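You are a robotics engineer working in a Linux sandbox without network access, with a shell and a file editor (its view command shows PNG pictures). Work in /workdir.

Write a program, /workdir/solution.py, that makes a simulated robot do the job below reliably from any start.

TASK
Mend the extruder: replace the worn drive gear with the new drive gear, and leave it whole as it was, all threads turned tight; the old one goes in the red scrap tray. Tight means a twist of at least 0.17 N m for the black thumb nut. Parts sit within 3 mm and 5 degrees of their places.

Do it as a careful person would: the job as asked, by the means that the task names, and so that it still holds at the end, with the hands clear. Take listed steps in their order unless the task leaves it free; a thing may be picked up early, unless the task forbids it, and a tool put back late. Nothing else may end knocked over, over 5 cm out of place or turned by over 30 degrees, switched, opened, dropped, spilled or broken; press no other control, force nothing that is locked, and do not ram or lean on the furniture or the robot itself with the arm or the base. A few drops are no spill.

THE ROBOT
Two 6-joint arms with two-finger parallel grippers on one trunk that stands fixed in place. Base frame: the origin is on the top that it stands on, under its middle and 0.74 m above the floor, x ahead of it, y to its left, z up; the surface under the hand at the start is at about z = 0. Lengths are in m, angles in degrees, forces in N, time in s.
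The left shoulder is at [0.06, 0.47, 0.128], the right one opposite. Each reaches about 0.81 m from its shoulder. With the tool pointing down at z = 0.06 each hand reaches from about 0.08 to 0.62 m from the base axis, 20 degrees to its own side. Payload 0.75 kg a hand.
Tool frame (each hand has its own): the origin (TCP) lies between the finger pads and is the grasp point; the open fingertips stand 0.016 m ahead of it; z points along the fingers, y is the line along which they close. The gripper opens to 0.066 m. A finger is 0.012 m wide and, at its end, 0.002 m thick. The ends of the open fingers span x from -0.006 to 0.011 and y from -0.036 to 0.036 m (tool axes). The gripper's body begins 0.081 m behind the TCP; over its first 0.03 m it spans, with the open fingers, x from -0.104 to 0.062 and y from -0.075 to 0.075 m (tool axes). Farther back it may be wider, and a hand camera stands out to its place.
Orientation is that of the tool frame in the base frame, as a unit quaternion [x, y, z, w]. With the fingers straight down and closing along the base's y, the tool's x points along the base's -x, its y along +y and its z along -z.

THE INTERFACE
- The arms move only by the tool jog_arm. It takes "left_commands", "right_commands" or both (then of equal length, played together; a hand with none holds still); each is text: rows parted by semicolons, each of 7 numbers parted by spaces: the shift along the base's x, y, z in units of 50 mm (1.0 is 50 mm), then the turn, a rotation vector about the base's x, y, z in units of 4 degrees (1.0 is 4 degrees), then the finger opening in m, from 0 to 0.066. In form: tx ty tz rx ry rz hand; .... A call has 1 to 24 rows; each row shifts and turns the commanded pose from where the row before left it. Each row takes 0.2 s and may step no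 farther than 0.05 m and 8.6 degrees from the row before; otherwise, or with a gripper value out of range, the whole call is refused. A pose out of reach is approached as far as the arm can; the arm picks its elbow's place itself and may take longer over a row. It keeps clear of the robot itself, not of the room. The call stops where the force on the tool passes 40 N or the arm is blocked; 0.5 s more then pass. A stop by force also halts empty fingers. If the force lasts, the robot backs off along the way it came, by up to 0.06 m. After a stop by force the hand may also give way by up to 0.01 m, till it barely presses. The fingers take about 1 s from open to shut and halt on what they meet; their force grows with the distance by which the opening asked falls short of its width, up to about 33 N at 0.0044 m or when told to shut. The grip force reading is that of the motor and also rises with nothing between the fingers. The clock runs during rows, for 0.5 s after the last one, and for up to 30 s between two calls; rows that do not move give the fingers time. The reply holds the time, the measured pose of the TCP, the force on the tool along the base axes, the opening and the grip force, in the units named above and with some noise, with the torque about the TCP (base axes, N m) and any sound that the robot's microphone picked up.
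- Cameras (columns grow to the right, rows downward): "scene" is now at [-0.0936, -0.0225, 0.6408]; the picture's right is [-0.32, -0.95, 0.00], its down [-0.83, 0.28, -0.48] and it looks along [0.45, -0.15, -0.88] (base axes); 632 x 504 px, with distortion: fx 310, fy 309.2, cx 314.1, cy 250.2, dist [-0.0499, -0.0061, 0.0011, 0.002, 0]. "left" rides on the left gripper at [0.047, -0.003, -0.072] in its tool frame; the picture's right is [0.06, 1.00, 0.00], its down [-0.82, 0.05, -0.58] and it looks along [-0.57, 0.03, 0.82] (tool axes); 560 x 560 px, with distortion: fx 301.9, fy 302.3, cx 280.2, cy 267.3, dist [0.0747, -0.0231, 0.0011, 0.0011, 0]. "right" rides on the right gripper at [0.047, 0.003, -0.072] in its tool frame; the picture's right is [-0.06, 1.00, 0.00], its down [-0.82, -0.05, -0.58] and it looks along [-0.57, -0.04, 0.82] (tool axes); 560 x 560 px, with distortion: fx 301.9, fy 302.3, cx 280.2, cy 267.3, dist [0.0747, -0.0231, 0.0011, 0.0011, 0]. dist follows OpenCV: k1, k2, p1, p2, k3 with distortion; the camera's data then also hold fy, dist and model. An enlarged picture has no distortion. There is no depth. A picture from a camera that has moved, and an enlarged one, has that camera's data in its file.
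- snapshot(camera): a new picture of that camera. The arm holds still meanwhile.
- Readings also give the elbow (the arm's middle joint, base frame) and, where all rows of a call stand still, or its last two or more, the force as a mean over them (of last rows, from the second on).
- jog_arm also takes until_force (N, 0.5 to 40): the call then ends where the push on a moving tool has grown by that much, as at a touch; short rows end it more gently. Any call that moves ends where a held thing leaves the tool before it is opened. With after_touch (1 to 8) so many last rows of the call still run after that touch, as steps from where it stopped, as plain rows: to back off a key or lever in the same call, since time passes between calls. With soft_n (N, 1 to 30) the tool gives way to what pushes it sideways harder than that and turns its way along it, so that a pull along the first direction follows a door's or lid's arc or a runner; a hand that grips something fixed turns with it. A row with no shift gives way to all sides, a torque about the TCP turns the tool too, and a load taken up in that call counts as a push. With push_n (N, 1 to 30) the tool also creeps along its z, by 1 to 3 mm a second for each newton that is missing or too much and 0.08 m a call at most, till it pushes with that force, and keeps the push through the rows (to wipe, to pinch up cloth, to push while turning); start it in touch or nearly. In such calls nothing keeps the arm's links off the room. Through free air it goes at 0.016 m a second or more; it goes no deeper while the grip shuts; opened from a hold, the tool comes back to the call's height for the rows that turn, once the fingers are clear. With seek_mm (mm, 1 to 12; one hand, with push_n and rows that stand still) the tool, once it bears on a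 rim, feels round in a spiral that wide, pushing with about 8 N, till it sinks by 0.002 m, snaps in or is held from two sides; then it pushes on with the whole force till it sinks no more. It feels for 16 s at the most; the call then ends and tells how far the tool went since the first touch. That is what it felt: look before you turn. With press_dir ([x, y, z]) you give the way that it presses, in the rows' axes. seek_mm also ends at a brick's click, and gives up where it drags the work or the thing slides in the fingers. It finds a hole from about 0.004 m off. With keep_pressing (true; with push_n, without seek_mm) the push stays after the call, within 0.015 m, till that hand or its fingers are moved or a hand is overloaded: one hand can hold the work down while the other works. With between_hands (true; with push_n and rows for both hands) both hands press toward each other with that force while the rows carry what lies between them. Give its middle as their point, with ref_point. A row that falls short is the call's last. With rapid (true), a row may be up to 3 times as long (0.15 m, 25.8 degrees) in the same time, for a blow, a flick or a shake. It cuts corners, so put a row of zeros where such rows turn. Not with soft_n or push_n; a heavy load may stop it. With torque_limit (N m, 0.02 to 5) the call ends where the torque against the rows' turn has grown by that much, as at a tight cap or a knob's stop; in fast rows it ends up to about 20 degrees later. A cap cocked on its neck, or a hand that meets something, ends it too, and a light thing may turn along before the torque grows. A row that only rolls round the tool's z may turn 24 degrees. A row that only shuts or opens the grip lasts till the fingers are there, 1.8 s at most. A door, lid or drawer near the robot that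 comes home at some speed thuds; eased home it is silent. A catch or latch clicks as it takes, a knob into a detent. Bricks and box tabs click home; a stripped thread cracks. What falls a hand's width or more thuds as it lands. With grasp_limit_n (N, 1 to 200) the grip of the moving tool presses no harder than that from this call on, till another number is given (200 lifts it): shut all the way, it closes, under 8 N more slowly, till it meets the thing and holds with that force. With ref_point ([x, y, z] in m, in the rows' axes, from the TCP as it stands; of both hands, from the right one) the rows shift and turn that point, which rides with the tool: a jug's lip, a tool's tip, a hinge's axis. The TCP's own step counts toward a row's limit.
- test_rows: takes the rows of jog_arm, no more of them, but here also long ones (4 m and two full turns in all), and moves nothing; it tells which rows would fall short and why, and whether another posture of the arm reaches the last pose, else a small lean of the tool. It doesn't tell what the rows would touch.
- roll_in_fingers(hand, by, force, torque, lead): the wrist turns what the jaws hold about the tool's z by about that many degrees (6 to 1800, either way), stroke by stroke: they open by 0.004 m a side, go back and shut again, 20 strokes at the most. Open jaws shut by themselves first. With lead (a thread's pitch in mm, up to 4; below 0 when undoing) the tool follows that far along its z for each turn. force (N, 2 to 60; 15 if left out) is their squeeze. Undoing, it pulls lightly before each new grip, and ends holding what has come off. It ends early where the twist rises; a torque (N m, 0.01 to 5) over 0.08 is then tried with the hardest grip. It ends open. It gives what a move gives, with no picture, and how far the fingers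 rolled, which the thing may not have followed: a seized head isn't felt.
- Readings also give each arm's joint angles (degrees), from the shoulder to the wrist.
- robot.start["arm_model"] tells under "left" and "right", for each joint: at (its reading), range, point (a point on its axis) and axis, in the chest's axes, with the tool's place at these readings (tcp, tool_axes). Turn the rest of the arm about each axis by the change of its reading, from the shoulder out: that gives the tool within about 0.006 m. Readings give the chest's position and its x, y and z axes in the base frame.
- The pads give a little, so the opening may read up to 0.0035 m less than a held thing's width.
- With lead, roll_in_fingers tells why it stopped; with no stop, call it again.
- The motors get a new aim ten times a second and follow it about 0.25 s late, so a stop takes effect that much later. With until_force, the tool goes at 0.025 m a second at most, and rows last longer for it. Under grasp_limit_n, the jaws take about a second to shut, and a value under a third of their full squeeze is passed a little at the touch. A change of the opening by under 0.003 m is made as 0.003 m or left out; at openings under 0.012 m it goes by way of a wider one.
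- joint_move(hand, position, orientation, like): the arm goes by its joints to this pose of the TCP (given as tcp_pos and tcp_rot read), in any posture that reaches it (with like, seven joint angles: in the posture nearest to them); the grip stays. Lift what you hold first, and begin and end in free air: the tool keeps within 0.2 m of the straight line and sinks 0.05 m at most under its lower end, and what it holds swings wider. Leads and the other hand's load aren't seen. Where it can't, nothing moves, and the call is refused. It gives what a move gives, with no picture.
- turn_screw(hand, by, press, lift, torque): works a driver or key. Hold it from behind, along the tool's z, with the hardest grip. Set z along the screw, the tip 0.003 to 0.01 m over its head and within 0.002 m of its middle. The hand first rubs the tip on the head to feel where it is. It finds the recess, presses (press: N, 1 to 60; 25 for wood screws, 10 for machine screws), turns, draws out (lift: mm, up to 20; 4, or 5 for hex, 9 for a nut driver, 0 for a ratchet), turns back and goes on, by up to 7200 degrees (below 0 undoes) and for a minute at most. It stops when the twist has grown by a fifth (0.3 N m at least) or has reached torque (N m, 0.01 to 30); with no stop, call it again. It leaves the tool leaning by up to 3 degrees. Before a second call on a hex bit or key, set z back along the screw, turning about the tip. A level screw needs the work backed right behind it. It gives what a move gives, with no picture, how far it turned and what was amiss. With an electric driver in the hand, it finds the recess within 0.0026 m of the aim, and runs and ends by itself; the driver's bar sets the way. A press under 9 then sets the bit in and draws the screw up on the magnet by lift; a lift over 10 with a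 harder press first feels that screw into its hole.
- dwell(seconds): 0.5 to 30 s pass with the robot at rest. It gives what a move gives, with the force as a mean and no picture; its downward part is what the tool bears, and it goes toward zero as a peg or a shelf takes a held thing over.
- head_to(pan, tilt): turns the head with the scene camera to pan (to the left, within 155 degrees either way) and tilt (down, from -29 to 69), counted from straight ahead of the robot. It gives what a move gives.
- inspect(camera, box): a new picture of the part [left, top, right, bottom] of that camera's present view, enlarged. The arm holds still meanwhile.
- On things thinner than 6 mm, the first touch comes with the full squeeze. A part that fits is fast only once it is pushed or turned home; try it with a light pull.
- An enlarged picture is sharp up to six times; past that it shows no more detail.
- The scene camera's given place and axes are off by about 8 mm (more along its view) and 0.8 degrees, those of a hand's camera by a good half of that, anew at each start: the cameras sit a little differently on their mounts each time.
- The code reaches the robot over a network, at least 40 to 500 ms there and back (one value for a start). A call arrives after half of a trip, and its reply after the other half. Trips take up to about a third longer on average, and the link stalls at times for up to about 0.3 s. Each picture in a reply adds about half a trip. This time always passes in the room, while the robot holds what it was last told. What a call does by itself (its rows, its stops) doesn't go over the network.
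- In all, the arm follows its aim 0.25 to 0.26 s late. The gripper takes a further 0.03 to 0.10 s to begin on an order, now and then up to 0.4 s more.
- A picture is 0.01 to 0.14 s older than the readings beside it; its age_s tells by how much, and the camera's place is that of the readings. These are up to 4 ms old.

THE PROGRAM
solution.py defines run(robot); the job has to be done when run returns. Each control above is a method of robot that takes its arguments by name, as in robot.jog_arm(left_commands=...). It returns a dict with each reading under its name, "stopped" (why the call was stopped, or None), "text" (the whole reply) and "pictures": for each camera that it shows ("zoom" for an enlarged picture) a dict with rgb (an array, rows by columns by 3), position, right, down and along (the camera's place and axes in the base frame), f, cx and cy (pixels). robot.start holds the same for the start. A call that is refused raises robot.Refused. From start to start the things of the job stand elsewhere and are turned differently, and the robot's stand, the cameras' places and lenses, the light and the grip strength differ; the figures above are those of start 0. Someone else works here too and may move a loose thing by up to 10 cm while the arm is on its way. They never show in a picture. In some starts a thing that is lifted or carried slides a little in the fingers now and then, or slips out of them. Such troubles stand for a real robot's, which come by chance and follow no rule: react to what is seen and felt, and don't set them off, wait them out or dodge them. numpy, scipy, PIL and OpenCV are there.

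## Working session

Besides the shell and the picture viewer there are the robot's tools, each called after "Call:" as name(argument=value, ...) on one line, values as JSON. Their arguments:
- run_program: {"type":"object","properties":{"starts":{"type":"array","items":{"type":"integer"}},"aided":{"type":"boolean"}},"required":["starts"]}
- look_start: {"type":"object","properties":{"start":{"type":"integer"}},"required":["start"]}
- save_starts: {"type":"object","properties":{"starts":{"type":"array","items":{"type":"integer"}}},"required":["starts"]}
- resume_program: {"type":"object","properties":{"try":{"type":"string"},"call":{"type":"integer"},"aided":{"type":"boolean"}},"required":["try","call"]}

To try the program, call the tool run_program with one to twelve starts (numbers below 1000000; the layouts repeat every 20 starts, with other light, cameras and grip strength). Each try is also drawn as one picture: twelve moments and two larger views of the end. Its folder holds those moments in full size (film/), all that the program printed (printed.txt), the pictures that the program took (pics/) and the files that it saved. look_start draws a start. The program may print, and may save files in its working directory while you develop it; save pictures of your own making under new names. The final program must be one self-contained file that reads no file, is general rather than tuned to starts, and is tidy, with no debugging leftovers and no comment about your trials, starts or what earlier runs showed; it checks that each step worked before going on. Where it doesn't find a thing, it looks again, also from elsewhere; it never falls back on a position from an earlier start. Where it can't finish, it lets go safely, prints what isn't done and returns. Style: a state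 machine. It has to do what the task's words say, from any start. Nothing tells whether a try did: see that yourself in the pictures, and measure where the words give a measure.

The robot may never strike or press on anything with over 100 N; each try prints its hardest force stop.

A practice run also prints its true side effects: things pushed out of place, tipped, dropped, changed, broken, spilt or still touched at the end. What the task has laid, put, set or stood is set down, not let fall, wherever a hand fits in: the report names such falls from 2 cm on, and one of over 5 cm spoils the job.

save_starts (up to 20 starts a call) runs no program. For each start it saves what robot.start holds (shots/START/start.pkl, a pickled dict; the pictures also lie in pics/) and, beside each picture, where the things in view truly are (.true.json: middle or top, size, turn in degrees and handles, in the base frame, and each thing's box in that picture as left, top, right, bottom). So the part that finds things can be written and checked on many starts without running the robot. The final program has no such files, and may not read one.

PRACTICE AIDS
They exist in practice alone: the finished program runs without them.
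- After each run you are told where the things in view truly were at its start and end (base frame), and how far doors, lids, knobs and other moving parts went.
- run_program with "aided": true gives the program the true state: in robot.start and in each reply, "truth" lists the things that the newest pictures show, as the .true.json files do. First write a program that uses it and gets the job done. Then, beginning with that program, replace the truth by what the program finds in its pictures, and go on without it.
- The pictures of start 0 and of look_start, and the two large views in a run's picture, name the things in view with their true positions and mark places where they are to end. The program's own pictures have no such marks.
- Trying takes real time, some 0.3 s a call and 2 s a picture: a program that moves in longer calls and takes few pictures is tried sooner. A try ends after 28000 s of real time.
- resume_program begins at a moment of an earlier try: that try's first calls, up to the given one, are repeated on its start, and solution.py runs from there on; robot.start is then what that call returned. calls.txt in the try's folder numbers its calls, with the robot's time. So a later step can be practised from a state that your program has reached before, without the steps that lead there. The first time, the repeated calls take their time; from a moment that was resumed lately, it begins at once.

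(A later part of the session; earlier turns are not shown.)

```bash
cd /workdir && cat devrun.py && ls runs | tail -20 && sed -n 1,200p runs/061_start86/log.txt | cut -c1-200 | tail -130
```

```text
# ---- development harness
import pickle,glob,time,sys,traceback
np.set_printoptions(precision=2, suppress=True, linewidth=170)
DROP=[];RESUME=None;STOP=None;MAXSET=None
PARTS={p.name:p for p in(NUT,COVER,WORN_GEAR,NEW_GEAR)};PARTS.update(red=SCRAP_TRAY,blue=PARTS_TRAY)
TRUE={'thumb nut':'black thumb nut','cover':'extruder cover','worn gear':'worn drive gear','new gear':'new drive gear'}
class Tap:
    def __init__(s,robot): s.robot=robot;s.start=robot.start;s.Refused=robot.Refused;s.n=0;s.truth={};s.last={};s.pics=0;s.t=0
    def __getattr__(s,name):
        def call(**kw):
            s.n+=1;r=getattr(s.robot,name)(**kw);s.last=r;s.t=r.get('t',s.t);s.pics+=bool(r.get('pictures'))
            for t in r.get('truth',[]):
                o=s.truth.get(t['name']);s.truth[t['name']]=t
                if o and 'centre' in t and t['name'] not in TRUE.values():
                    d=np.array(t['centre'])-o['centre']
                    if norm(d)>.0035 or abs(wrapped(t['yaw']-o['yaw']))>3.5: log('MOVED',t['name'],d*1e3,t['yaw']-o['yaw'],t['tilt'],'hands',np.array(r['left_tcp_pos']),np.array(r['right_tcp_pos']))
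            TEXTS.append('#%d %s %s\n%s'%(s.n,name,kw,r['text']))
            if r.get('stopped'): log('STOP',r['stopped'])
            ex=[l for l in r['text'].split('\n') if not l.startswith(('left','right','chest','head pan','t:','stopped')) and 'times; it has' not in l and l.strip()]
            if ex: log('SAID',ex)
            return r
        return call
LOG=[];TEXTS=[];TAP=None
def log(*a):
    LOG.append('%4d %5.0f '%(TAP.n,TAP.t)+' '.join(('%.2f'%x if isinstance(x,(float,np.floating)) else str(x)) for x in a))
def tru(name):
    t=TAP.truth.get(TRUE.get(name,name));return t and (t.get('centre'),t['yaw'],t.get('tilt'))
import types
sys.modules['devsol']=_m=types.ModuleType('devsol')
for _c in(Arm,View,Shape): _c.__module__='devsol';setattr(_m,_c.__name__,_c)
class P(pickle.Pickler):
    def persistent_id(s,o):
        if isinstance(o,Part): return o.name
        if isinstance(o,Tray): return o.colour.__name__
        if isinstance(o,Tap): return 'tap'
class U(pickle.Unpickler):
    def persistent_load(s,k): return TAP if k=='tap' else PARTS[k]
    def find_class(s,m,n): return globals()[n] if n in('Arm','View','Shape') else super().find_class(m,n)
def wrap(cls,name,after):
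    f=getattr(cls,name,None)
    if f is None: return
    def g(self,*a,**k):
        r=f(self,*a,**k);after(self,r,*a,**k);return r
    g.__name__=name;setattr(cls,name,g)
def rel(T): return np.r_[T[:3,3]*1e3,heading(T),tilt(T)]
VIEWS=[]
def keep(view,shape,T,tag,score,blockers=()):
    VIEWS.append(dict(n=TAP.n,pic=TAP.pics,tag=tag,score=score,T=T,pose=view.pose.copy(),f=view.f,c=view.centre,blockers=[b[1] for b in view.blockers]))
    im=view.rgb[...,::-1].copy()
    try:
        for p in view.project(apply(T,visible(view,shape,T,blockers)[0])): cv2.circle(im,(int(p[0]*8),int(p[1]*8)),6,(0,255,0),-1,cv2.LINE_AA,3)
    except Exception: pass
    cv2.putText(im,'%d %s %.2f'%(TAP.n,tag,score),(4,22),0,.7,(0,255,255),2)
    cv2.imwrite('v%04d_%s.jpg'%(TAP.n,tag.replace(' ','')),im,[1,80])
wrap(Search,'locate',lambda s,r,*a,**k:(log(' locate',r[1],gap(s.guess@MIDDLE,r[0]@MIDDLE)),keep(s.view,s.shape,r[0],'body',r[1],s.blockers)))
wrap(Job,'find_part',lambda s,r,v,p,g,d,reach=0:(log(' part',p.name,r[1],gap(g,r[0]),tru(p.name) or ''),keep(v,p.shape,r[0],p.name,r[1])) if d[0]>.5 else 0)
wrap(Arm,'calibrate',lambda s,r,*a:log(' cal',s.side,r[1],rel(r[0]),s.calibration))
wrap(Job,'height_on_post',lambda s,r,v,p,*a,**k:log(' height',p.name,r,tru(p.name) or ''))
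wrap(Job,'see_held',lambda s,r,*a,**k:log(' held',r,s.in_hand[:3,3]*1e3,s.in_hand[:3,2],'w',s.holder.width))
wrap(Job,'shut_on',lambda s,r,a,p,T:log(' shut',p.name,a.width,s.in_hand[:3,3]*1e3,a.q))
wrap(Job,'grip_nut',lambda s,r,a,*x:log(' grip',a.width,s.rise,r[:3,3]*1e3,rel(s.extruder),tru('extruder') or ''))
wrap(Job,'find_extruder',lambda s,r:log(' scene',rel(s.extruder),tru('extruder') or ''))
wrap(Job,'find_leaflet',lambda s,r:log(' leaflet',s.obstacles[37:38],tru('extruder leaflet') or ''))
wrap(Job,'comes_along',lambda s,r,*a:log(' comes',r))
wrap(Arm,'sight_fingers',lambda s,r:log(' fingers',None if r is None else apply(moved(s.mount,s.calibration[6:]),r)*1e3-[PAD,0,TIPS]))
wrap(Job,'free_spots',lambda s,r,*a:log(' spots',[(round(c,1),(p[:2]*1e3).round().tolist()) for c,p in r[:8]]))
wrap(Job,'engage',lambda s,r:log(' ENGAGED',s.held.name,s.off_seat()))
wrap(Job,'lower',lambda s,r:log(' lowered',s.held.name,s.off_seat()))
wrap(Job,'lose',lambda s,r,p,T:log('LOST',p.name,rel(T),tru(p.name) or ''))
wrap(Job,'suspects',lambda s,r,v,p,n:(log(' suspects',(np.array(r).reshape(-1,3)[:,:2]*1e3).round().tolist(),tru(p.name) or ''),cv2.imwrite('v%04d_wide.jpg'%TAP.n,v.rgb[...,::-1])))
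def after_id(s,r,v,p,spot):
    log(' identify',p.name,r[1],r[0] is not None and np.r_[p.middle(r[0])*1e3,r[0][:3,2]],tru(p.name) or '')
    if r[0] is not None: keep(v,p.shape,r[0],'id'+p.name,r[1],s.standing(p))
    with open('id_%04d.pkl'%TAP.n,'wb') as f: P(f).dump(dict(rgb=v.rgb,pose=v.pose,f=v.f,c=v.centre,blockers=v.blockers,part=p,spot=spot,truth=tru(p.name),job={k:x for k,x in vars(s).items() if k in('extruder','trays','places','stack','rise','leaflet')}))
wrap(Job,'identify',after_id)
wrap(Job,'find_tray',lambda s,r,v,c,z:log(' tray',c.colour.__name__,r,c in s.trays and rel(s.trays[c]),tru('red scrap tray' if c is SCRAP_TRAY else 'blue parts tray') or ''))
wrap(Job,'plan_pick',lambda s,r,p:log(' plan',r[0].side,r[1][:3,3]*1e3,r[1][:3,2],r[0].inverse(r[1])))
JOB=None
def after_push(a,r,*x,**k):
    j=JOB;log('   push',gap(a.pose,x[-1])[:3],'F',np.array(TAP.last[a.side+'_wrist_force']),'tw',a.twist,'w',a.width,*(('off',j.off_seat()) if j.holder is a and j.scrapped else ()))
wrap(Arm,'push',after_push)
wrap(Arm,'spin',lambda a,r,x,*y,**k:log('   spin',x,'roll',a.roll(),'F',np.array(TAP.last[a.side+'_wrist_force']),'tw',a.twist,'w',a.width) if not a.opening else 0)
wrap(Arm,'settle',lambda a,r,T,*x,**k:log('   settle',gap(a.pose,T)[:3]))
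MOVES=[];VERBOSE=0
_follow=Arm.follow
def follow(a,way,free,**k):
    q0,aim0,lag0=a.q,a.aim,a.lag.copy();r=_follow(a,way,free,**k)
    MOVES.append(dict(n=TAP.n,side=a.side,q0=q0,aim0=aim0,way=way,q=a.q,aim=a.aim,lag=lag0,free=free,stopped=r,w=a.width,J=a.forward(a.q)[1]))
    if VERBOSE: log('     mv',int(free),'want',(way[-1]-q0)[:5],'got',(a.q-q0)[:5],'lead',(a.aim-a.q)[:5],'lag',a.lag[[1,2,7,8]])
    return r
Arm.follow=follow
class Stop(Exception): pass
class Dev(Job):
    def drop(self,height=None,lean=None,dx=0,dy=0):
        a=self.holder;r=np.random.default_rng(int(abs(a.q[0])*1000))
        T=at(dx,dy)@raised(a.pose,(height or r.uniform(60,170))-a.pose[2,3]/MM)
        lean=r.uniform(-35,35) if lean is None else lean
        T=T@turned(y=lean)
        if np.isfinite(a.strain(T)) and self.room(T)>25: a.go(T)
        else: a.go(raised(a.pose,60))
        a.set_fingers(50);a.set_fingers(0);log('DROPPED',rel(a.pose));raise Setback('dropped on purpose')
    def enter(self,state):
        with open('snap_%04d.pkl'%TAP.n,'wb') as f: P(f).dump({k:v for k,v in vars(self).items()})
        log('==',state.__name__,self.held.name if self.held else '');print(TAP.n,end=' ')
        if state.__name__==STOP: raise Stop
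        def logged():
            try:
                drops=DROP.get(self.startkey(),[]) if isinstance(DROP,dict) else DROP
                if drops and self.held is not None and self.held.name==drops[0][0] and state.__name__==drops[0][1]: self.drop(*drops.pop(0)[2:])
                state()
            except (Setback,self.robot.Refused) as e:
                log('SETBACK',e);raise
        logged.__name__=state.__name__
        Job.enter(self,logged)
def run(robot):
    global TAP,JOB,MAX_SETBACKS
    TAP=Tap(robot);t0=time.process_time()
    if MAXSET: MAX_SETBACKS=MAXSET
    if RESUME:
        JOB=Dev.__new__(Dev);TAP.n=RESUME[2]
        vars(JOB).update(U(open('/workdir/runs/%03d_start%d/snap_%04d.pkl'%RESUME,'rb')).load())
        for a in JOB.arms: a.adrift=getattr(a,'adrift',False)
    else: JOB=Dev(TAP)
    try: JOB.run()
    except Stop: pass
    except Exception: log(traceback.format_exc());raise
    finally:
        open('texts.txt','w').write('\n'.join(TEXTS));open('log.txt','w').write('\n'.join(LOG)+'\n');pickle.dump(VIEWS,open('views.pkl','wb'));pickle.dump(MOVES,open('moves.pkl','wb'));print('calls',TAP.n,'pics',TAP.pics,'cpu %.0f'%(time.process_time()-t0))
MAX_STEPS=70

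OBLIQUE=0
def oblique(s,r,p):
    if OBLIQUE and r and p is not NUT and p in s.stack:
        for roll in (0,50,-50): log(' OBL',p.name,roll,s.height_on_post(s.overlook(s.nearer_arm(p),[p],roll,25),p))
wrap(Job,'found_on_post',oblique)
_check=Job.check
def check(s):
    if OBLIQUE:
        for roll in (0,50,-50): log(' OBL',NUT.name,roll,s.height_on_post(s.overlook(s.nearer_arm(NUT),[NUT],roll,25),NUT))
    _check(s)
Job.check=check

QUIET=1
import builtins
def print(*a,**k):
    s=' '.join(map(str,a))
    if not QUIET or k.get('end')!=' ' and (' ' in s): builtins.print(TAP.n,s.strip()[:110])
059_start59
059_start60
059_start62
059_start63
059_start64
059_start69
059_start72
060_start59
061_start80
061_start81
061_start82
061_start83
061_start84
061_start85
061_start86
061_start87
061_start88
061_start89
061_start90
061_start91
  84   161    spin 300.00 roll 149.71 F [-3.7  5.5 -0.1] tw -0.04 w 23.80
  85   162    push [-0.   -0.03 -0.08] F [ 6.1 -8.7  9.4] tw -0.05 w 23.80
  88   167  locate 0.81 [ 0.13 -0.25  0.08 -0.01 -0.05  0.01]
  88   167  height thumb nut 6.48 ([0.271, 0.04, 0.101], -143.0, 0)
  90   171    settle [0.52 0.32 0.55]
  91   172  grip 22.60 6.48 [ 0.75  0.   21.17] [261.56  66.99   1.48 -61.31   0.59] ([0.259, 0.061, 0.051], -62.0, 0)
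  92   173    push [-0.01 -0.08  0.  ] F [ 6.8 -9.3  5.4] tw -0.04 w 22.60
  93   177    spin 300.00 roll 149.91 F [  8.5 -15.2   6.1] tw -0.09 w 22.60
  94   178    push [-0.03  0.07  0.01] F [ 5.3 -8.5  3.2] tw -0.05 w 22.60
  97   181  locate 0.78 [-0.24  0.1  -0.09 -0.12 -0.2   0.18]
  97   181  height thumb nut 5.85 ([0.271, 0.04, 0.102], 157.0, 0)
  99   185    settle [-0.6   0.07  1.59]
 100   186  grip 23.00 5.85 [ 3.24  0.   20.21] [261.6   66.93   1.39 -61.12   0.46] ([0.259, 0.061, 0.051], -62.0, 0)
 101   188    push [ 0.31 -0.7   1.71] F [-4.1  9.2 -7.5] tw -0.01 w 23.00
 102   188  locate 0.75 [-0.09 -0.   -0.32  0.07  0.09 -0.03]
 102   188  comes True
 103   190    push [ 0.37 -0.74  3.21] F [-3.9  8.3 -7.3] tw 0.01 w 23.00
 104   190  part thumb nut 0.61 [-0.13 -1.05  1.19 -2.68 -0.34  1.56] ([0.271, 0.042, 0.114], 158.0, 1)
 104   190  part thumb nut 0.61 [ 0.01 -0.05  0.06 -0.07 -0.07  0.01] ([0.271, 0.042, 0.114], 158.0, 1)
 104   190  part thumb nut 0.61 [ 0.02 -1.48  0.   -5.98 -0.13 -0.02] ([0.271, 0.042, 0.114], 158.0, 1)
 104   190  part thumb nut 0.62 [ 0.    1.32  0.07  5.75 -0.04 -0.27] ([0.271, 0.042, 0.114], 158.0, 1)
 104   190  held True [ 4.28  0.06 18.99] [-0.05  0.01 -1.  ] w 23.00
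 105   190  locate 0.77 [ 0.01  0.01 -0.37 -0.07 -0.06 -0.02]
 105   190 == park thumb nut
 105   190  spots [(np.float64(0.2), [160.0, 200.0]), (np.float64(0.3), [120.0, 200.0]), (np.float64(0.5), [120.0, 160.0]), (np.float64(0.6), [320.0, 360.0]), (np.float64(0.6), [80.0, 180.0]), (np.flo
 108   198  part thumb nut 0.61 [ 0.3   1.17 -1.22  1.91 -0.2   0.27] ([0.156, 0.193, 0.033], 147.0, 2)
 108   198  part thumb nut 0.62 [ 0.05  0.25 -0.26  0.44 -0.05  0.04] ([0.156, 0.193, 0.033], 147.0, 2)
 108   198  part thumb nut 0.62 [-0.18 -1.1  -0.46 -5.26  0.96 -0.  ] ([0.156, 0.193, 0.033], 147.0, 2)
 108   198  part thumb nut 0.61 [ 0.28  1.53 -0.13  5.99 -1.09  0.08] ([0.156, 0.193, 0.033], 147.0, 2)
 108   198  held True [ 3.12  0.08 20.26] [-0.01  0.   -1.  ] w 23.00
 110   202    push [ 0.23 -0.54  0.03] F [  3.3 -10.7  -0.2] tw -0.11 w 23.00
 111   204    push [ 0.53 -0.61  0.83] F [-4.9 10.3  0.9] tw -0.03 w 23.00
 112   205    push [ 0.3  -0.19 -2.32] F [-4.4 11.3 10.3] tw -0.05 w 23.00
 115   209  part thumb nut 0.58 [-1.18  1.   -0.08  0.06 -0.03  0.09] ([0.156, 0.192, 0.007], 147.0, 0)
 115   209 == take_off 
 118   218  locate 0.80 [ 0.19  0.31 -0.03 -0.29 -0.02 -0.2 ]
 120   220  locate 0.79 [ 0.06  0.09  0.65  0.04 -0.03  0.06]
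 122   224    settle [-0.14 -0.05 -0.  ]
 122   224    settle [-0.14 -0.05 -0.  ]
 123   226  shut cover 28.90 [12.94  0.   17.04] [61.79 24.38 81.42  4.1  75.63  2.9 ]
 124   227    push [-0.35 -0.19  5.3 ] F [-0.7  1.8 -9.3] tw 0.02 w 28.90
 125   229    push [-0.23  0.16  5.11] F [ 0.4  1.6 -8.7] tw 0.00 w 28.90
 126   231    push [-0.09  0.26  6.06] F [-0.4  1.3 -9.9] tw 0.04 w 28.90
 127   232    push [-0.46  0.91  5.55] F [-1.7  2.3 -9.4] tw 0.00 w 28.90
 128   234    push [-0.5   0.84  5.68] F [-1.9  0.5 -9.3] tw 0.04 w 28.90
 129   236    push [-0.47  0.28  6.14] F [-1.8  1.2 -8.7] tw 0.03 w 28.90
 130   238    push [-0.37  0.04  5.81] F [-1.   1.9 -8.7] tw 0.00 w 28.90
 131   238  part cover 0.72 [ 0.07  0.03  0.47  0.08  0.2  -0.24] ([0.26, 0.062, 0.112], -62.0, 0)
 131   238  part cover 0.72 [-0.   -0.01  0.04  0.09  0.12 -0.02] ([0.26, 0.062, 0.112], -62.0, 0)
 131   238  part cover 0.72 [-0.51  0.92 -0.1   5.07  2.83 -0.  ] ([0.26, 0.062, 0.112], -62.0, 0)
 131   238  part cover 0.72 [ 0.51 -0.95  0.06 -4.86 -2.55 -0.02] ([0.26, 0.062, 0.112], -62.0, 0)
 131   238  held True [12.94  0.08 16.57] [-0.  0. -1.] w 28.90
 132   238  locate 0.95 [-0.23 -0.12 -0.85  0.31  0.28 -0.1 ]
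 132   238 == park cover
 132   238  spots [(np.float64(0.6), [320.0, 360.0]), (np.float64(0.7), [60.0, 180.0]), (np.float64(0.8), [360.0, 360.0]), (np.float64(1.2), [100.0, 140.0]), (np.float64(1.2), [60.0, 220.0]), (np.floa
 135   246  part cover 0.80 [ 0.17 -0.03 -0.09  0.11 -0.03 -0.04] ([0.322, 0.356, 0.031], -16.0, 1)
 135   246  part cover 0.80 [ 0.    0.    0.    0.03 -0.   -0.  ] ([0.322, 0.356, 0.031], -16.0, 1)
 135   246  part cover 0.80 [-1.    0.28 -0.08  1.61  5.7  -0.01] ([0.322, 0.356, 0.031], -16.0, 1)
 135   246  part cover 0.80 [ 1.   -0.28 -0.02 -1.55 -5.72  0.01] ([0.322, 0.356, 0.031], -16.0, 1)
 135   246  held True [12.77  0.1  16.67] [-0. -0. -1.] w 28.90
 137   250    push [ 0.07 -0.1   0.28] F [ 2.8 -0.5  5.7] tw -0.09 w 28.90
 138   251    push [ 0.26 -0.08 -0.94] F [ 4.9 -1.5 15.5] tw -0.12 w 28.90
 139   252    push [ 0.31 -0.04 -2.44] F [-0.5  1.6 17.4] tw -0.06 w 28.90
 140   254    push [ 0.29 -0.01 -3.88] F [-1.8  0.6 25.4] tw -0.06 w 28.90
 143   258  part cover 0.84 [-2.1  -4.89  0.51 -0.34  0.2   0.27] ([0.319, 0.357, 0.005], -16.0, 0)
 143   258 == take_off 
 147   268  locate 0.71 [-3.74 -6.31 -0.8   0.25 -0.36 -1.14]
 147   268  cal right 0.38 [258.77  62.17   0.   -61.79   0.  ] [-0.03  0.51 -0.77  0.05  0.9  -0.79 -3.88 -0.32 -0.69 -0.01  0.1  -0.02]
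 149   274  locate 0.71 [-1.02  1.77  1.15  0.67 -0.51  0.01]
 149   274  cal right 0.44 [258.42  61.98   0.   -61.95   0.  ] [-0.19  0.52 -0.82  0.39  1.28 -0.85 -4.35  0.66 -0.06  0.32 -0.19 -0.03]
 152   281  locate 0.66 [-0.06  0.62  0.8   0.43 -0.17  0.01]
 152   281  cal right 0.58 [257.99  60.22   0.   -61.71   0.  ] [-0.25  0.34 -0.32  0.44  1.07 -1.14 -4.37  0.54 -1.29  0.25 -0.09 -0.04]
 155   291  locate 0.78 [-0.21  0.3   0.19 -0.16  0.04 -0.12]
 155   291  cal right 0.58 [258.22  60.86   0.   -61.71   0.  ] [-0.27  0.45 -0.46  0.48  1.06 -1.21 -4.36  0.74 -1.38  0.3  -0.07 -0.04]
 156   291  fingers [-0.67  0.05 -2.43]
 156   291  cal right 0.70 [257.7   59.56   0.   -61.74   0.  ] [-0.27 -0.06 -0.05  0.48  1.15 -1.17 -3.98  0.69  1.03  0.3  -0.12 -0.04]
 158   297  locate 0.68 [ 0.06 -0.01  0.37 -0.14  0.13  0.15]
 160   304  locate 0.66 [-0.18  0.23  0.47  0.07  0.04 -0.04]
 162   311    settle [ 0.44 -0.02  0.68]
 162   311    settle [ 0.44 -0.02  0.68]
 163   313  shut worn gear 20.70 [ 6.92  0.   24.35] [ 66.54  37.04  63.61   9.58  66.44 -38.81]
 164   314    push [-0.03 -0.16  4.04] F [ 0.   0.3 -8. ] tw -0.01 w 20.70
 165   316    push [-0.2  -0.27  3.58] F [-0.1  2.2 -6.2] tw -0.02 w 20.70
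 166   318    push [-0.36 -0.42  4.59] F [ 0.1  1.3 -7. ] tw -0.02 w 20.70
 167   320    push [-0.27 -0.09  3.6 ] F [-0.2 -0.2 -6.8] tw -0.03 w 20.70
 168   322    push [-0.46 -2.07  0.66] F [10.4 23.6  0.9] tw 0.05 w 20.70
 169   323    push [ 0.12 -1.29  3.97] F [ 3.   4.5 -6. ] tw -0.01 w 20.70
 170   323  part worn gear 0.73 [-0.11  0.63  0.18 -0.96 -0.43  3.45] ([0.259, 0.063, 0.105], -63.0, 0)
 170   323  part worn gear 0.73 [-0.    0.04 -0.04  0.   -0.01  0.02] ([0.259, 0.063, 0.105], -63.0, 0)
 170   323  part worn gear 0.73 [ 0.72 -1.8  -0.19 -5.48 -2.11  0.14] ([0.259, 0.063, 0.105], -63.0, 0)
 170   323  part worn gear 0.73 [-0.78  1.95 -0.17  5.52  2.23 -0.  ] ([0.259, 0.063, 0.105], -63.0, 0)
 170   323  held True [ 6.25 -0.05 24.35] [-0.28  0.   -0.96] w 20.70
 171   323  locate 0.81 [ 0.06 -0.1  -0.39  0.   -0.03  0.09]
 171   323 == scrap worn gear
 174   329  tray red True [ 273.53 -124.77    0.     68.45    0.  ] ([0.276, -0.123, 0.013], -111.0, 0)
 176   334  part worn gear 0.79 [ 0.06  0.2  -0.11  0.22 -0.13 -0.07] ([0.275, -0.127, 0.04], -77.0, 1)
 176   334  part worn gear 0.79 [-0.    0.03 -0.02  0.02  0.01  0.01] ([0.275, -0.127, 0.04], -77.0, 1)
 176   334  part worn gear 0.79 [ 0.25 -1.85 -0.25 -5.73 -0.69  0.12] ([0.275, -0.127, 0.04], -77.0, 1)
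 176   334  part worn gear 0.79 [-0.29  2.03 -0.1   5.88  0.82 -0.02] ([0.275, -0.127, 0.04], -77.0, 1)
 176   334  held True [ 6.09 -0.1  24.52] [-0.28  0.01 -0.96] w 20.70
 178   338    push [ 1.06 -1.12 -0.87] F [4.2 6.5 1.3] tw 0.08 w 20.70
 179   339    push [-0.18 -0.36  0.99] F [-5.7 -8.   1.8] tw -0.06 w 20.70
 180   341    push [-0.65 -1.24 -2.53] F [6.  7.2 2.9] tw 0.08 w 20.70
 183   345  part worn gear 0.76 [ 0.05 -0.66 -0.86 -1.12  0.17 -0.06] ([0.276, -0.123, 0.014], -78.0, 0)
 186   351  tray red True [ 273.91 -124.19    0.     68.6     0.  ] ([0.276, -0.123, 0.013], -111.0, 0)
 186   351 == pick_up 
 186   351  plan left [309.52 245.31  28.95] [-0.32 -0.34 -0.88] [ 24.85  14.04 117.98  35.15  62.    55.32]
 189   360  part new gear 0.88 [-0.66 -0.5  -1.72 -0.14 -0.09  0.31] ([0.302, 0.235, 0.016], -59.0, 0)
 191   364    settle [-0.19  0.63 -1.07]
 191   364    settle [-0.19  0.63 -1.07]
 192   364  part new gear 0.85 [0.55 0.11 2.47 0.11 0.54 0.4 ] ([0.302, 0.235, 0.016], -59.0, 0)
 193   366    settle [-0.64  0.14  0.97]
 194   367  shut new gear 20.30 [-2.04  0.07 24.39] [ 24.8   14.16 117.72  35.19  62.04  55.4 ]
 196   369  part new gear 0.82 [ 0.33 -0.49  0.43 -1.61 -1.19 -0.7 ] ([0.303, 0.235, 0.037], -60.0, 0)
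 196   369  part new gear 0.80 [-0.21 -0.33  0.06 -0.96  0.61 -0.03] ([0.303, 0.235, 0.037], -60.0, 0)
 196   369  part new gear 0.83 [-0.55 -0.72  0.11 -2.04  1.56 -0.07] ([0.303, 0.235, 0.037], -60.0, 0)
 196   369  part new gear 0.81 [ 0.48  1.04  0.    2.96 -1.35  0.05] ([0.303, 0.235, 0.037], -60.0, 0)
 196   369  held True [-1.73 -0.51 24.07] [ 0.46  0.03 -0.89] w 20.30
 196   369 == fit new gear
 197   373 STOP stopped in row 9 (left hand): the held thing left the tool; the commanded pose is now the measured one
 197   373 SETBACK the left arm was stopped: stopped in row 9 (left hand): the held thing left the tool; the commanded pose is now the measured one
 197   373 == regroup new gear
 198   374    push [ 0.41 -0.55  1.16] F [ 2.1 -0.7  6.6] tw -0.10 w 0.00 off [ 47.35 178.59  62.82  -1.46  -1.     0.  ]
 198   374 LOST new gear [304.93 238.25 121.27  52.04   1.76] ([0.336, 0.213, 0.017], 175.0, 156)
 198   374 == survey 
 202   380 SAID ['taken']
 203   380  scene [257.44  59.58   0.45 -61.54   0.16] ([0.259, 0.061, 0.051], -62.0, 0)
 203   380  leaflet [[-0.01 -0.01  0.14]] ([0.513, 0.001, 0.133], -90.0, 0)
 203   380  tray red True [ 277.64 -115.84    0.     67.98    0.  ] ([0.276, -0.123, 0.013], -111.0, 0)
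 203   380  tray blue True [303.36 240.55   0.    31.38   0.  ] ([0.302, 0.235, 0.006], -59.0, 0)
```

```bash
cd /workdir && cat src/d_arm.py
```

```text
# ------------------------------------------------------------------ an arm

JOINTS = [0, 1, 3, 4, 5, 6]                   # the six that move
SHOULDER, ELBOW, PITCH, ROLL = 1, 2, 4, 5
ROW_UNITS = np.array([50, 50, 50, 4, 4, 4.0])
ROW_GRAIN = np.array([0.1, 0.1, 0.1, 0.04, 0.04, 0.04])    # the robot rounds finer steps
LAG = np.array([0, -1, -0.2, 0, 0, 0, 0.1, 1.15, 0.3, 0, 0, 0])    # the joints' usual biases, then their dead bands
LAG_SPREAD = (0.08, 0.4, 0.3, 0.1, 0.1, 0.15, 0.05, 0.3, 0.15, 0, 0, 0)
GRIPPER_LOW, GRIPPER_HIGH = np.array([-104, -75, -140]), np.array([62, 75, -81])


def grained(row):
    return np.round(row / ROW_GRAIN) * ROW_GRAIN


class Arm:
    """Kinematics, calibration and motion of one arm.

    q holds the joint readings. The calibration (six joint offsets, then the shift and turn of
    the camera on its mount) makes true poses of them. The joints trail their aim by a bias
    and, in the direction of travel, by a dead band. Every free move teaches both of these,
    and any shift of the commanded pose, which the robot does not report.
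    """

    def __init__(self, robot, side):
        self.robot, self.side = robot, side
        model, chest = robot.start["arm_model"][side], np.array(robot.start["chest position"])
        self.zero, self.limits = np.array(model["at"])[JOINTS], np.array(model["range"])[JOINTS]
        self.points, self.axes = np.array(model["point"])[JOINTS] + chest, unit(np.array(model["axis"])[JOINTS])
        self.home = pose(Rotation.from_matrix(np.array(model["tool_axes"]).T).as_matrix(), model["tcp"] + chest)
        self.base, self.roll_sign = self.points[SHOULDER], -np.sign(self.axes[ROLL] @ self.home[:3, 2])
        self.calibration, self.calibrated = np.zeros(12), False
        self.lag, self.lag_doubt, self.adrift = LAG, variances(LAG_SPREAD, 2, 2, 5), False
        self.read(robot.start)
        self.opening = round(self.width * MM, 3)
        self.mount = inv(self.pose) @ View(robot.start["pictures"][side]).pose
        self.command = self.pose
        lag = np.cross(self.command[:3, 2], [0, 0, -1])
        if norm(lag) < 0.03:                  # it has been told to point straight down
            self.command = moved(self.command, np.r_[0, 0, 0, np.degrees(lag)])
        self.aim = self.inverse(self.command)

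    def forward(self, q):
        """The tool's pose and the Jacobian (mm and degrees a degree) at these joint angles."""
        T, axes, points = np.eye(4), [], []
        for R, axis, point in zip(turn(self.axes * (q - self.zero)[:, None]), self.axes, self.points):
            axes.append(T[:3, :3] @ axis)
            points.append(apply(T, point))
            T = T @ pose(R, point - R @ point)
        T = T @ self.home
        return T, np.c_[np.radians(np.cross(axes, T[:3, 3] - points)) / MM, axes].T

    def inverse(self, T):
        """Joint readings that put the tool at T, or stretch the arm towards it."""
        a, elbow, wrist = self.axes, self.points[ELBOW], self.points[PITCH]
        upper, fore, target = elbow - self.base, wrist - elbow, apply(T @ inv(self.home), wrist) - self.base
        bend = (target @ target - upper @ upper - fore @ fore) / (2 * norm(upper) * norm(fore))
        d = np.zeros(6)
        d[2] = np.degrees(np.arccos(np.clip(bend, -1, 0.985))) - angle_about(a[2], upper, fore)
        d[0] = angle_about(a[0], upper + fore, target)
        d[1] = angle_about(a[1], upper + turn(a[2] * d[2]) @ fore, turn(-a[0] * d[0]) @ target)
        rest = turn(-a[2] * d[2]) @ turn(-a[1] * d[1]) @ turn(-a[0] * d[0]) @ T[:3, :3] @ self.home[:3, :3].T
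        d[4] = np.degrees(np.arccos(np.clip(a[3] @ rest @ a[5], -1, 1))) - angle_about(a[4], a[3], a[5])
        d[3] = angle_about(a[3], turn(a[4] * d[4]) @ a[5], rest @ a[5])
        d[5] = angle_about(a[5], a[4], turn(-a[4] * d[4]) @ turn(-a[3] * d[3]) @ rest @ a[4])
        return wrapped(self.zero + d - self.calibration[:6])

    def strain(self, T):
        """How awkward it is to hold the tool at T; infinite where the arm cannot."""
        q = self.inverse(T)
        slack = np.minimum(q - self.limits[:, 0], self.limits[:, 1] - q)
        span = (apply(T @ inv(self.home), self.points[PITCH]) - self.base)[:2]
        to_pole = norm(self.base[:2] + span * np.clip(-self.base[:2] @ span / (span @ span), 0, 1))
        if not 28 < q[ELBOW] < 152 or q[PITCH] < 12 or slack.min() < 8 or to_pole < 0.07:
            return np.inf
        return np.square(np.maximum([60 - q[ELBOW], q[ELBOW] - 130, 40 - q[PITCH], 30 - slack.min()], 0) / 12).sum()

    @property
    def pose(self):
        return self.forward(self.q + self.calibration[:6])[0]

    @property
    def empty(self):
        """Have the fingers shut on nothing?"""
        return self.width < 8

    def roll(self, T=None):
        """The last joint's angle, now or at T, counted anticlockwise as seen from behind the tool."""
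        return (self.q if T is None else self.inverse(T))[ROLL] * self.roll_sign

    def read(self, reply):
        q = np.array(reply[f"{self.side}_joint angles"])[JOINTS]
        T = pose(Rotation.from_quat(reply[f"{self.side}_tcp_rot"]).as_matrix(), reply[f"{self.side}_tcp_pos"])
        self.q = q + self.correction(q, T, np.full(6, 0.04))
        self.width = reply[f"{self.side}_opening"] / MM
        self.twist = reply[f"{self.side}_wrist_torque"][2]

    def correction(self, q, T, freedom):
        """The change of q, of about the given size for each joint, that brings the tool closer to T."""
        F, J = self.forward(q)
        return np.linalg.solve(J.T @ J / 0.01 + np.diag(freedom ** -2.0), J.T @ gap(F, T) / 0.01)

    def play(self, rows, **options):
        text = ";".join(" ".join(f"{v:.4f}" for v in (*row / ROW_UNITS, self.opening)) for row in rows)
        reply = self.robot.jog_arm(**{f"{self.side}_commands": text}, **options)
        self.read(reply)
        return reply

    def jog(self, rows, aim, hold=2, **options):
        """Play rows of shift (mm) and turn (degrees) that end at this joint aim. Returns their stop, if any."""
        rows, lead = [*rows, *[np.zeros(6)] * hold], np.r_[(self.aim - self.q)[:ROLL], 0]
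        for k in range(0, len(rows), 24):
            reply = self.play(rows[k:k + 24], **options)
            if "robot's body" in reply["text"]:      # gain some room, or the way back is refused too
                self.play([np.r_[6 * unit(apply(self.pose, [0, 0, -0.09])[:2]), 0, 0, 0, 0]])
            if reply["stopped"] or "out of reach" in reply["text"]:
                self.start_afresh(LAG[:6] if "force" in (reply["stopped"] or "") else lead)
                return reply["stopped"] or "the pose is out of reach"
        self.aim, self.command = aim, reduce(moved, rows, self.command)
        return None

    def start_afresh(self, lead):
        """Take the commanded pose to be where the arm is, but for this lead of the joints' aim."""
        self.aim, self.command = self.q + lead, self.forward(self.q + lead)[0]
        self.lag_doubt += variances(np.full(6, 0.3), np.zeros(6), 3, 3, 10)
        self.adrift = True

    def anchor(self):
        """In free air after a stop: name a pose outright, so that the commanded one is known again."""
        if self.adrift:
            self.adrift, aim = False, self.q + LAG[:6]
            T = self.forward(aim)[0]
            position, quaternion = T[:3, 3].round(3), Rotation.from_matrix(T[:3, :3]).as_quat().round(3)
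            self.read(self.robot.joint_move(hand=self.side, position=position.tolist(), orientation=quaternion.tolist(),
                                            like=np.insert(aim, 2, 0).tolist()))
            self.command = pose(Rotation.from_quat(quaternion).as_matrix(), position)
            self.aim = aim + self.correction(aim, self.command, np.full(6, 2.0))
            self.lag, self.lag_doubt = LAG, variances(LAG_SPREAD, 0.5, 0.5, 0.5)

    def send(self, aims, **options):
        rows, T = [], self.command
        for q in aims:
            N = self.forward(q)[0]
            step = gap(T, N)
            for left in range(int(max(norm(step[:3]) / 49, norm(step[3:]) / 8.5)) + 1, 0, -1):
                rows.append(grained(gap(T, N) / left))
                T = moved(T, rows[-1])
        return self.jog(rows, aims[-1], **options)

    def spin(self, angle, pace=22, **options):
        """Turn the last joint alone, anticlockwise as seen from behind the tool, by at most pace degrees a row."""
        count = int(abs(angle) / pace) + 1
        rows = [grained(np.r_[0, 0, 0, -self.command[:3, 2] * angle / count])] * count
        self.lag_doubt[:6, :6] += variances(np.full(6, abs(angle) / 2000))
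        return self.jog(rows, self.aim + np.eye(6)[ROLL] * angle * self.roll_sign, **options)

    def follow(self, way, free, **options):
        """Drive the joints through these readings, making up for their lag."""
        start = q = self.q
        bias, band = self.lag[:6], np.maximum(self.lag[6:], 0)
        side, run, aims = np.clip((self.aim - q - bias) / (band + 1e-6), -1, 1), np.zeros(6), []
        for goal in way:
            step = goal - q
            new_side = np.where(abs(step) > 0.02, np.sign(step), 0)
            if np.abs((new_side - side) * band).max() > 0.4:
                aims.append(q + bias + new_side * band)
            aims.append(goal + bias + new_side * band)
            q, side, run = goal, new_side, np.where(run * step < 0, 0, run) + step
        stopped = self.send(aims, **options)
        drift = min(0.4, 0.07 + 0.01 * np.abs(self.q - start)[:ROLL].max())
        self.lag_doubt[:6, :6] += variances(np.array([0.3, 1, 0.6, 0.3, 0.5, 0.5]) * drift)
        if free and not stopped:
            if norm(self.forward(q)[1][:3] @ (self.q - q)) > 30:
                self.start_afresh(bias)
                return "it ended far from its goal"
            self.learn_lag(side, np.where(np.abs(run) > 0.15, 0, band))
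        return stopped

    def learn_lag(self, side, slack):
        """A Kalman update from where the joints came to rest, each on the given side of its dead band."""
        to_joints = inv(self.forward(self.q)[1])
        H = np.c_[np.eye(6), np.diag(side), -to_joints[:, :3]]
        noise = to_joints @ variances(0.5, 0.5, 0.5, 0.2, 0.2, 0.2) @ to_joints.T + variances(slack + 0.03)
        gain = self.lag_doubt @ H.T @ inv(H @ self.lag_doubt @ H.T + noise)
        change, shift = np.split(gain @ (self.aim - self.q - H[:, :12] @ self.lag), [12])
        self.lag = np.clip(self.lag + change, LAG - 1.5, LAG + 1.5)
        self.lag_doubt = self.lag_doubt - gain @ H @ self.lag_doubt
        self.command, self.aim = at(*shift) @ self.command, self.aim + to_joints[:, :3] @ shift

    def route(self, stops, step=25):
        """Joint readings along straight lines through the stops, at most step mm apart."""
        offsets, way, here, poses = self.calibration[:6], [self.q], self.pose[:3, 3], []
        for T in stops:
            q0, q1, shift = way[-1], self.inverse(T), T[:3, 3] - here
            count = int(max(norm(shift) / MM / step, np.abs(q1 - q0).max() / 8)) + 1
            for u in np.arange(1, count + 1) / count:
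                poses.append(pose(self.forward(q0 + u * (q1 - q0) + offsets)[0][:3, :3], here + u * shift))
                way.append(self.inverse(poses[-1]))
            here = T[:3, 3]
        way, freedom = np.array(way[1:]), np.full(6, 2.0)
        if np.abs(way[:, SHOULDER] - self.q[SHOULDER]).max() < 0.4:    # not worth crossing its dead band
            way[:, SHOULDER], freedom[SHOULDER] = self.q[SHOULDER], 1e-4
        if norm(gap(self.forward(way[-1] + offsets)[0], stops[-1])[:3]) > 30:
            raise Setback(f"the {self.side} arm does not reach so far")
        return [q + np.clip(self.correction(q + offsets, T, freedom), -1.5, 1.5) for q, T in zip(way, poses)]

    def go(self, *stops, step=25):
        """Move through free air."""
        stopped = self.follow(self.route(stops, step), free=True)
        if stopped:
            raise Setback(f"the {self.side} arm was stopped: {stopped}")

    def push(self, *stops, step=3, **options):
        """Move while in touch with something. Returns why the move was stopped, if it was."""
        return self.follow(self.route(stops, step), free=False, **options)

    def settle(self, T, across=0.8, height=2, tries=5):
        """Go to T, and again until the tool rests that close (mm) to it."""
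        for _ in range(tries):
            miss = gap(self.pose, T)
            if norm(miss[:2]) < across and abs(miss[2]) < height and norm(miss[3:]) < 1.2:
                return
            self.go(T, step=8)

    def descend(self, T, across=0.8):
        """Come down on T in two moves, so that the second one knows the lag."""
        self.go(raised(T, 20), raised(T, 9), step=8)
        self.settle(T, across, tries=3)
        if gap(T, self.pose)[2] > 4.5:
            self.adrift = True
            raise Setback(f"something is in the way of the {self.side} hand")
        self.settle(T, across, tries=2)

    def set_fingers(self, millimetres):
        self.opening = millimetres * MM
        self.jog([], self.aim, hold=3 if millimetres else 1)

    def camera(self, q, calibration):
        return self.forward(q + calibration[:6])[0] @ moved(self.mount, calibration[6:])

    def look(self, point=None, half=280):
        """A view of so many pixels to each side of a point; without a point, of the whole picture."""
        camera = self.camera(self.q, self.calibration)
        local = np.array([0, 0, 1]) if point is None else apply(inv(camera), point)
        x, y = np.clip(local[:2] / local[2] * 302 + [280, 267], half, 560 - half).astype(int).tolist()
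        view = View(self.robot.inspect(camera=self.side, box=[x - half, y - half, x + half, y + half])["pictures"]["zoom"])
        view.pose, view.blockers = camera, [(finger_shape(self.width * MM), self.pose)]
        return view

    def sight_fingers(self):
        """Where the camera sees the point between the fingertips, in its own frame."""
        tip = np.array([PAD, 0, TIPS]) * MM
        view = self.look(apply(self.pose, tip), 150)
        fingers, view.blockers = view.blockers[0][0], []
        search = Search(view, fingers, self.pose, tip, (2, 2, 2, 0.3, 0.3, 0.3))
        T, score = likeliest([search.fit(self.pose), search.scan([self.pose], 6)])
        return apply(inv(view.pose) @ T, tip) if score > 0.4 else None

    def calibrate(self, sightings, extruder, doubt, tip=None):
        """Fit the calibration to sightings (q, pose in the camera) of the extruder and to the fingertips.

        Returns the extruder's pose and how badly the sightings agree with it.
        """
        sigmas = np.array([2, 1.5, 1.5, 2.5, 2.5, 2.5, 4, 4, 4, 0.4, 0.4, 0.4, doubt, doubt, 1.5])

        def placed(x):
            return upright(np.r_[extruder[:2, 3] + x[12:14] * MM, 0], heading(extruder) + x[14])

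        def misses(x):
            rows = [x / sigmas]
            if tip is not None:
                rows.append((apply(moved(self.mount, x[6:12]), tip) / MM - [PAD, 0, TIPS]) / [0.2, 0.2, 0.3])
            for q, seen in sightings:
                miss = gap(placed(x) @ MIDDLE, self.camera(q, x[:12]) @ seen @ MIDDLE)
                rows.append(miss / [0.3, 0.3, 0.6, 0.15, 0.15, 0.12])
            return np.hstack(rows)

        x = np.zeros(15)
        for _ in range(4):
            miss = misses(x)
            J = np.array([misses(x + d) - miss for d in 1e-3 * np.eye(15)]).T / 1e-3
            x = x - np.linalg.lstsq(J, miss, rcond=None)[0]
        self.calibration = x[:12]
        return placed(x), np.sqrt(np.mean(misses(x) ** 2))
```

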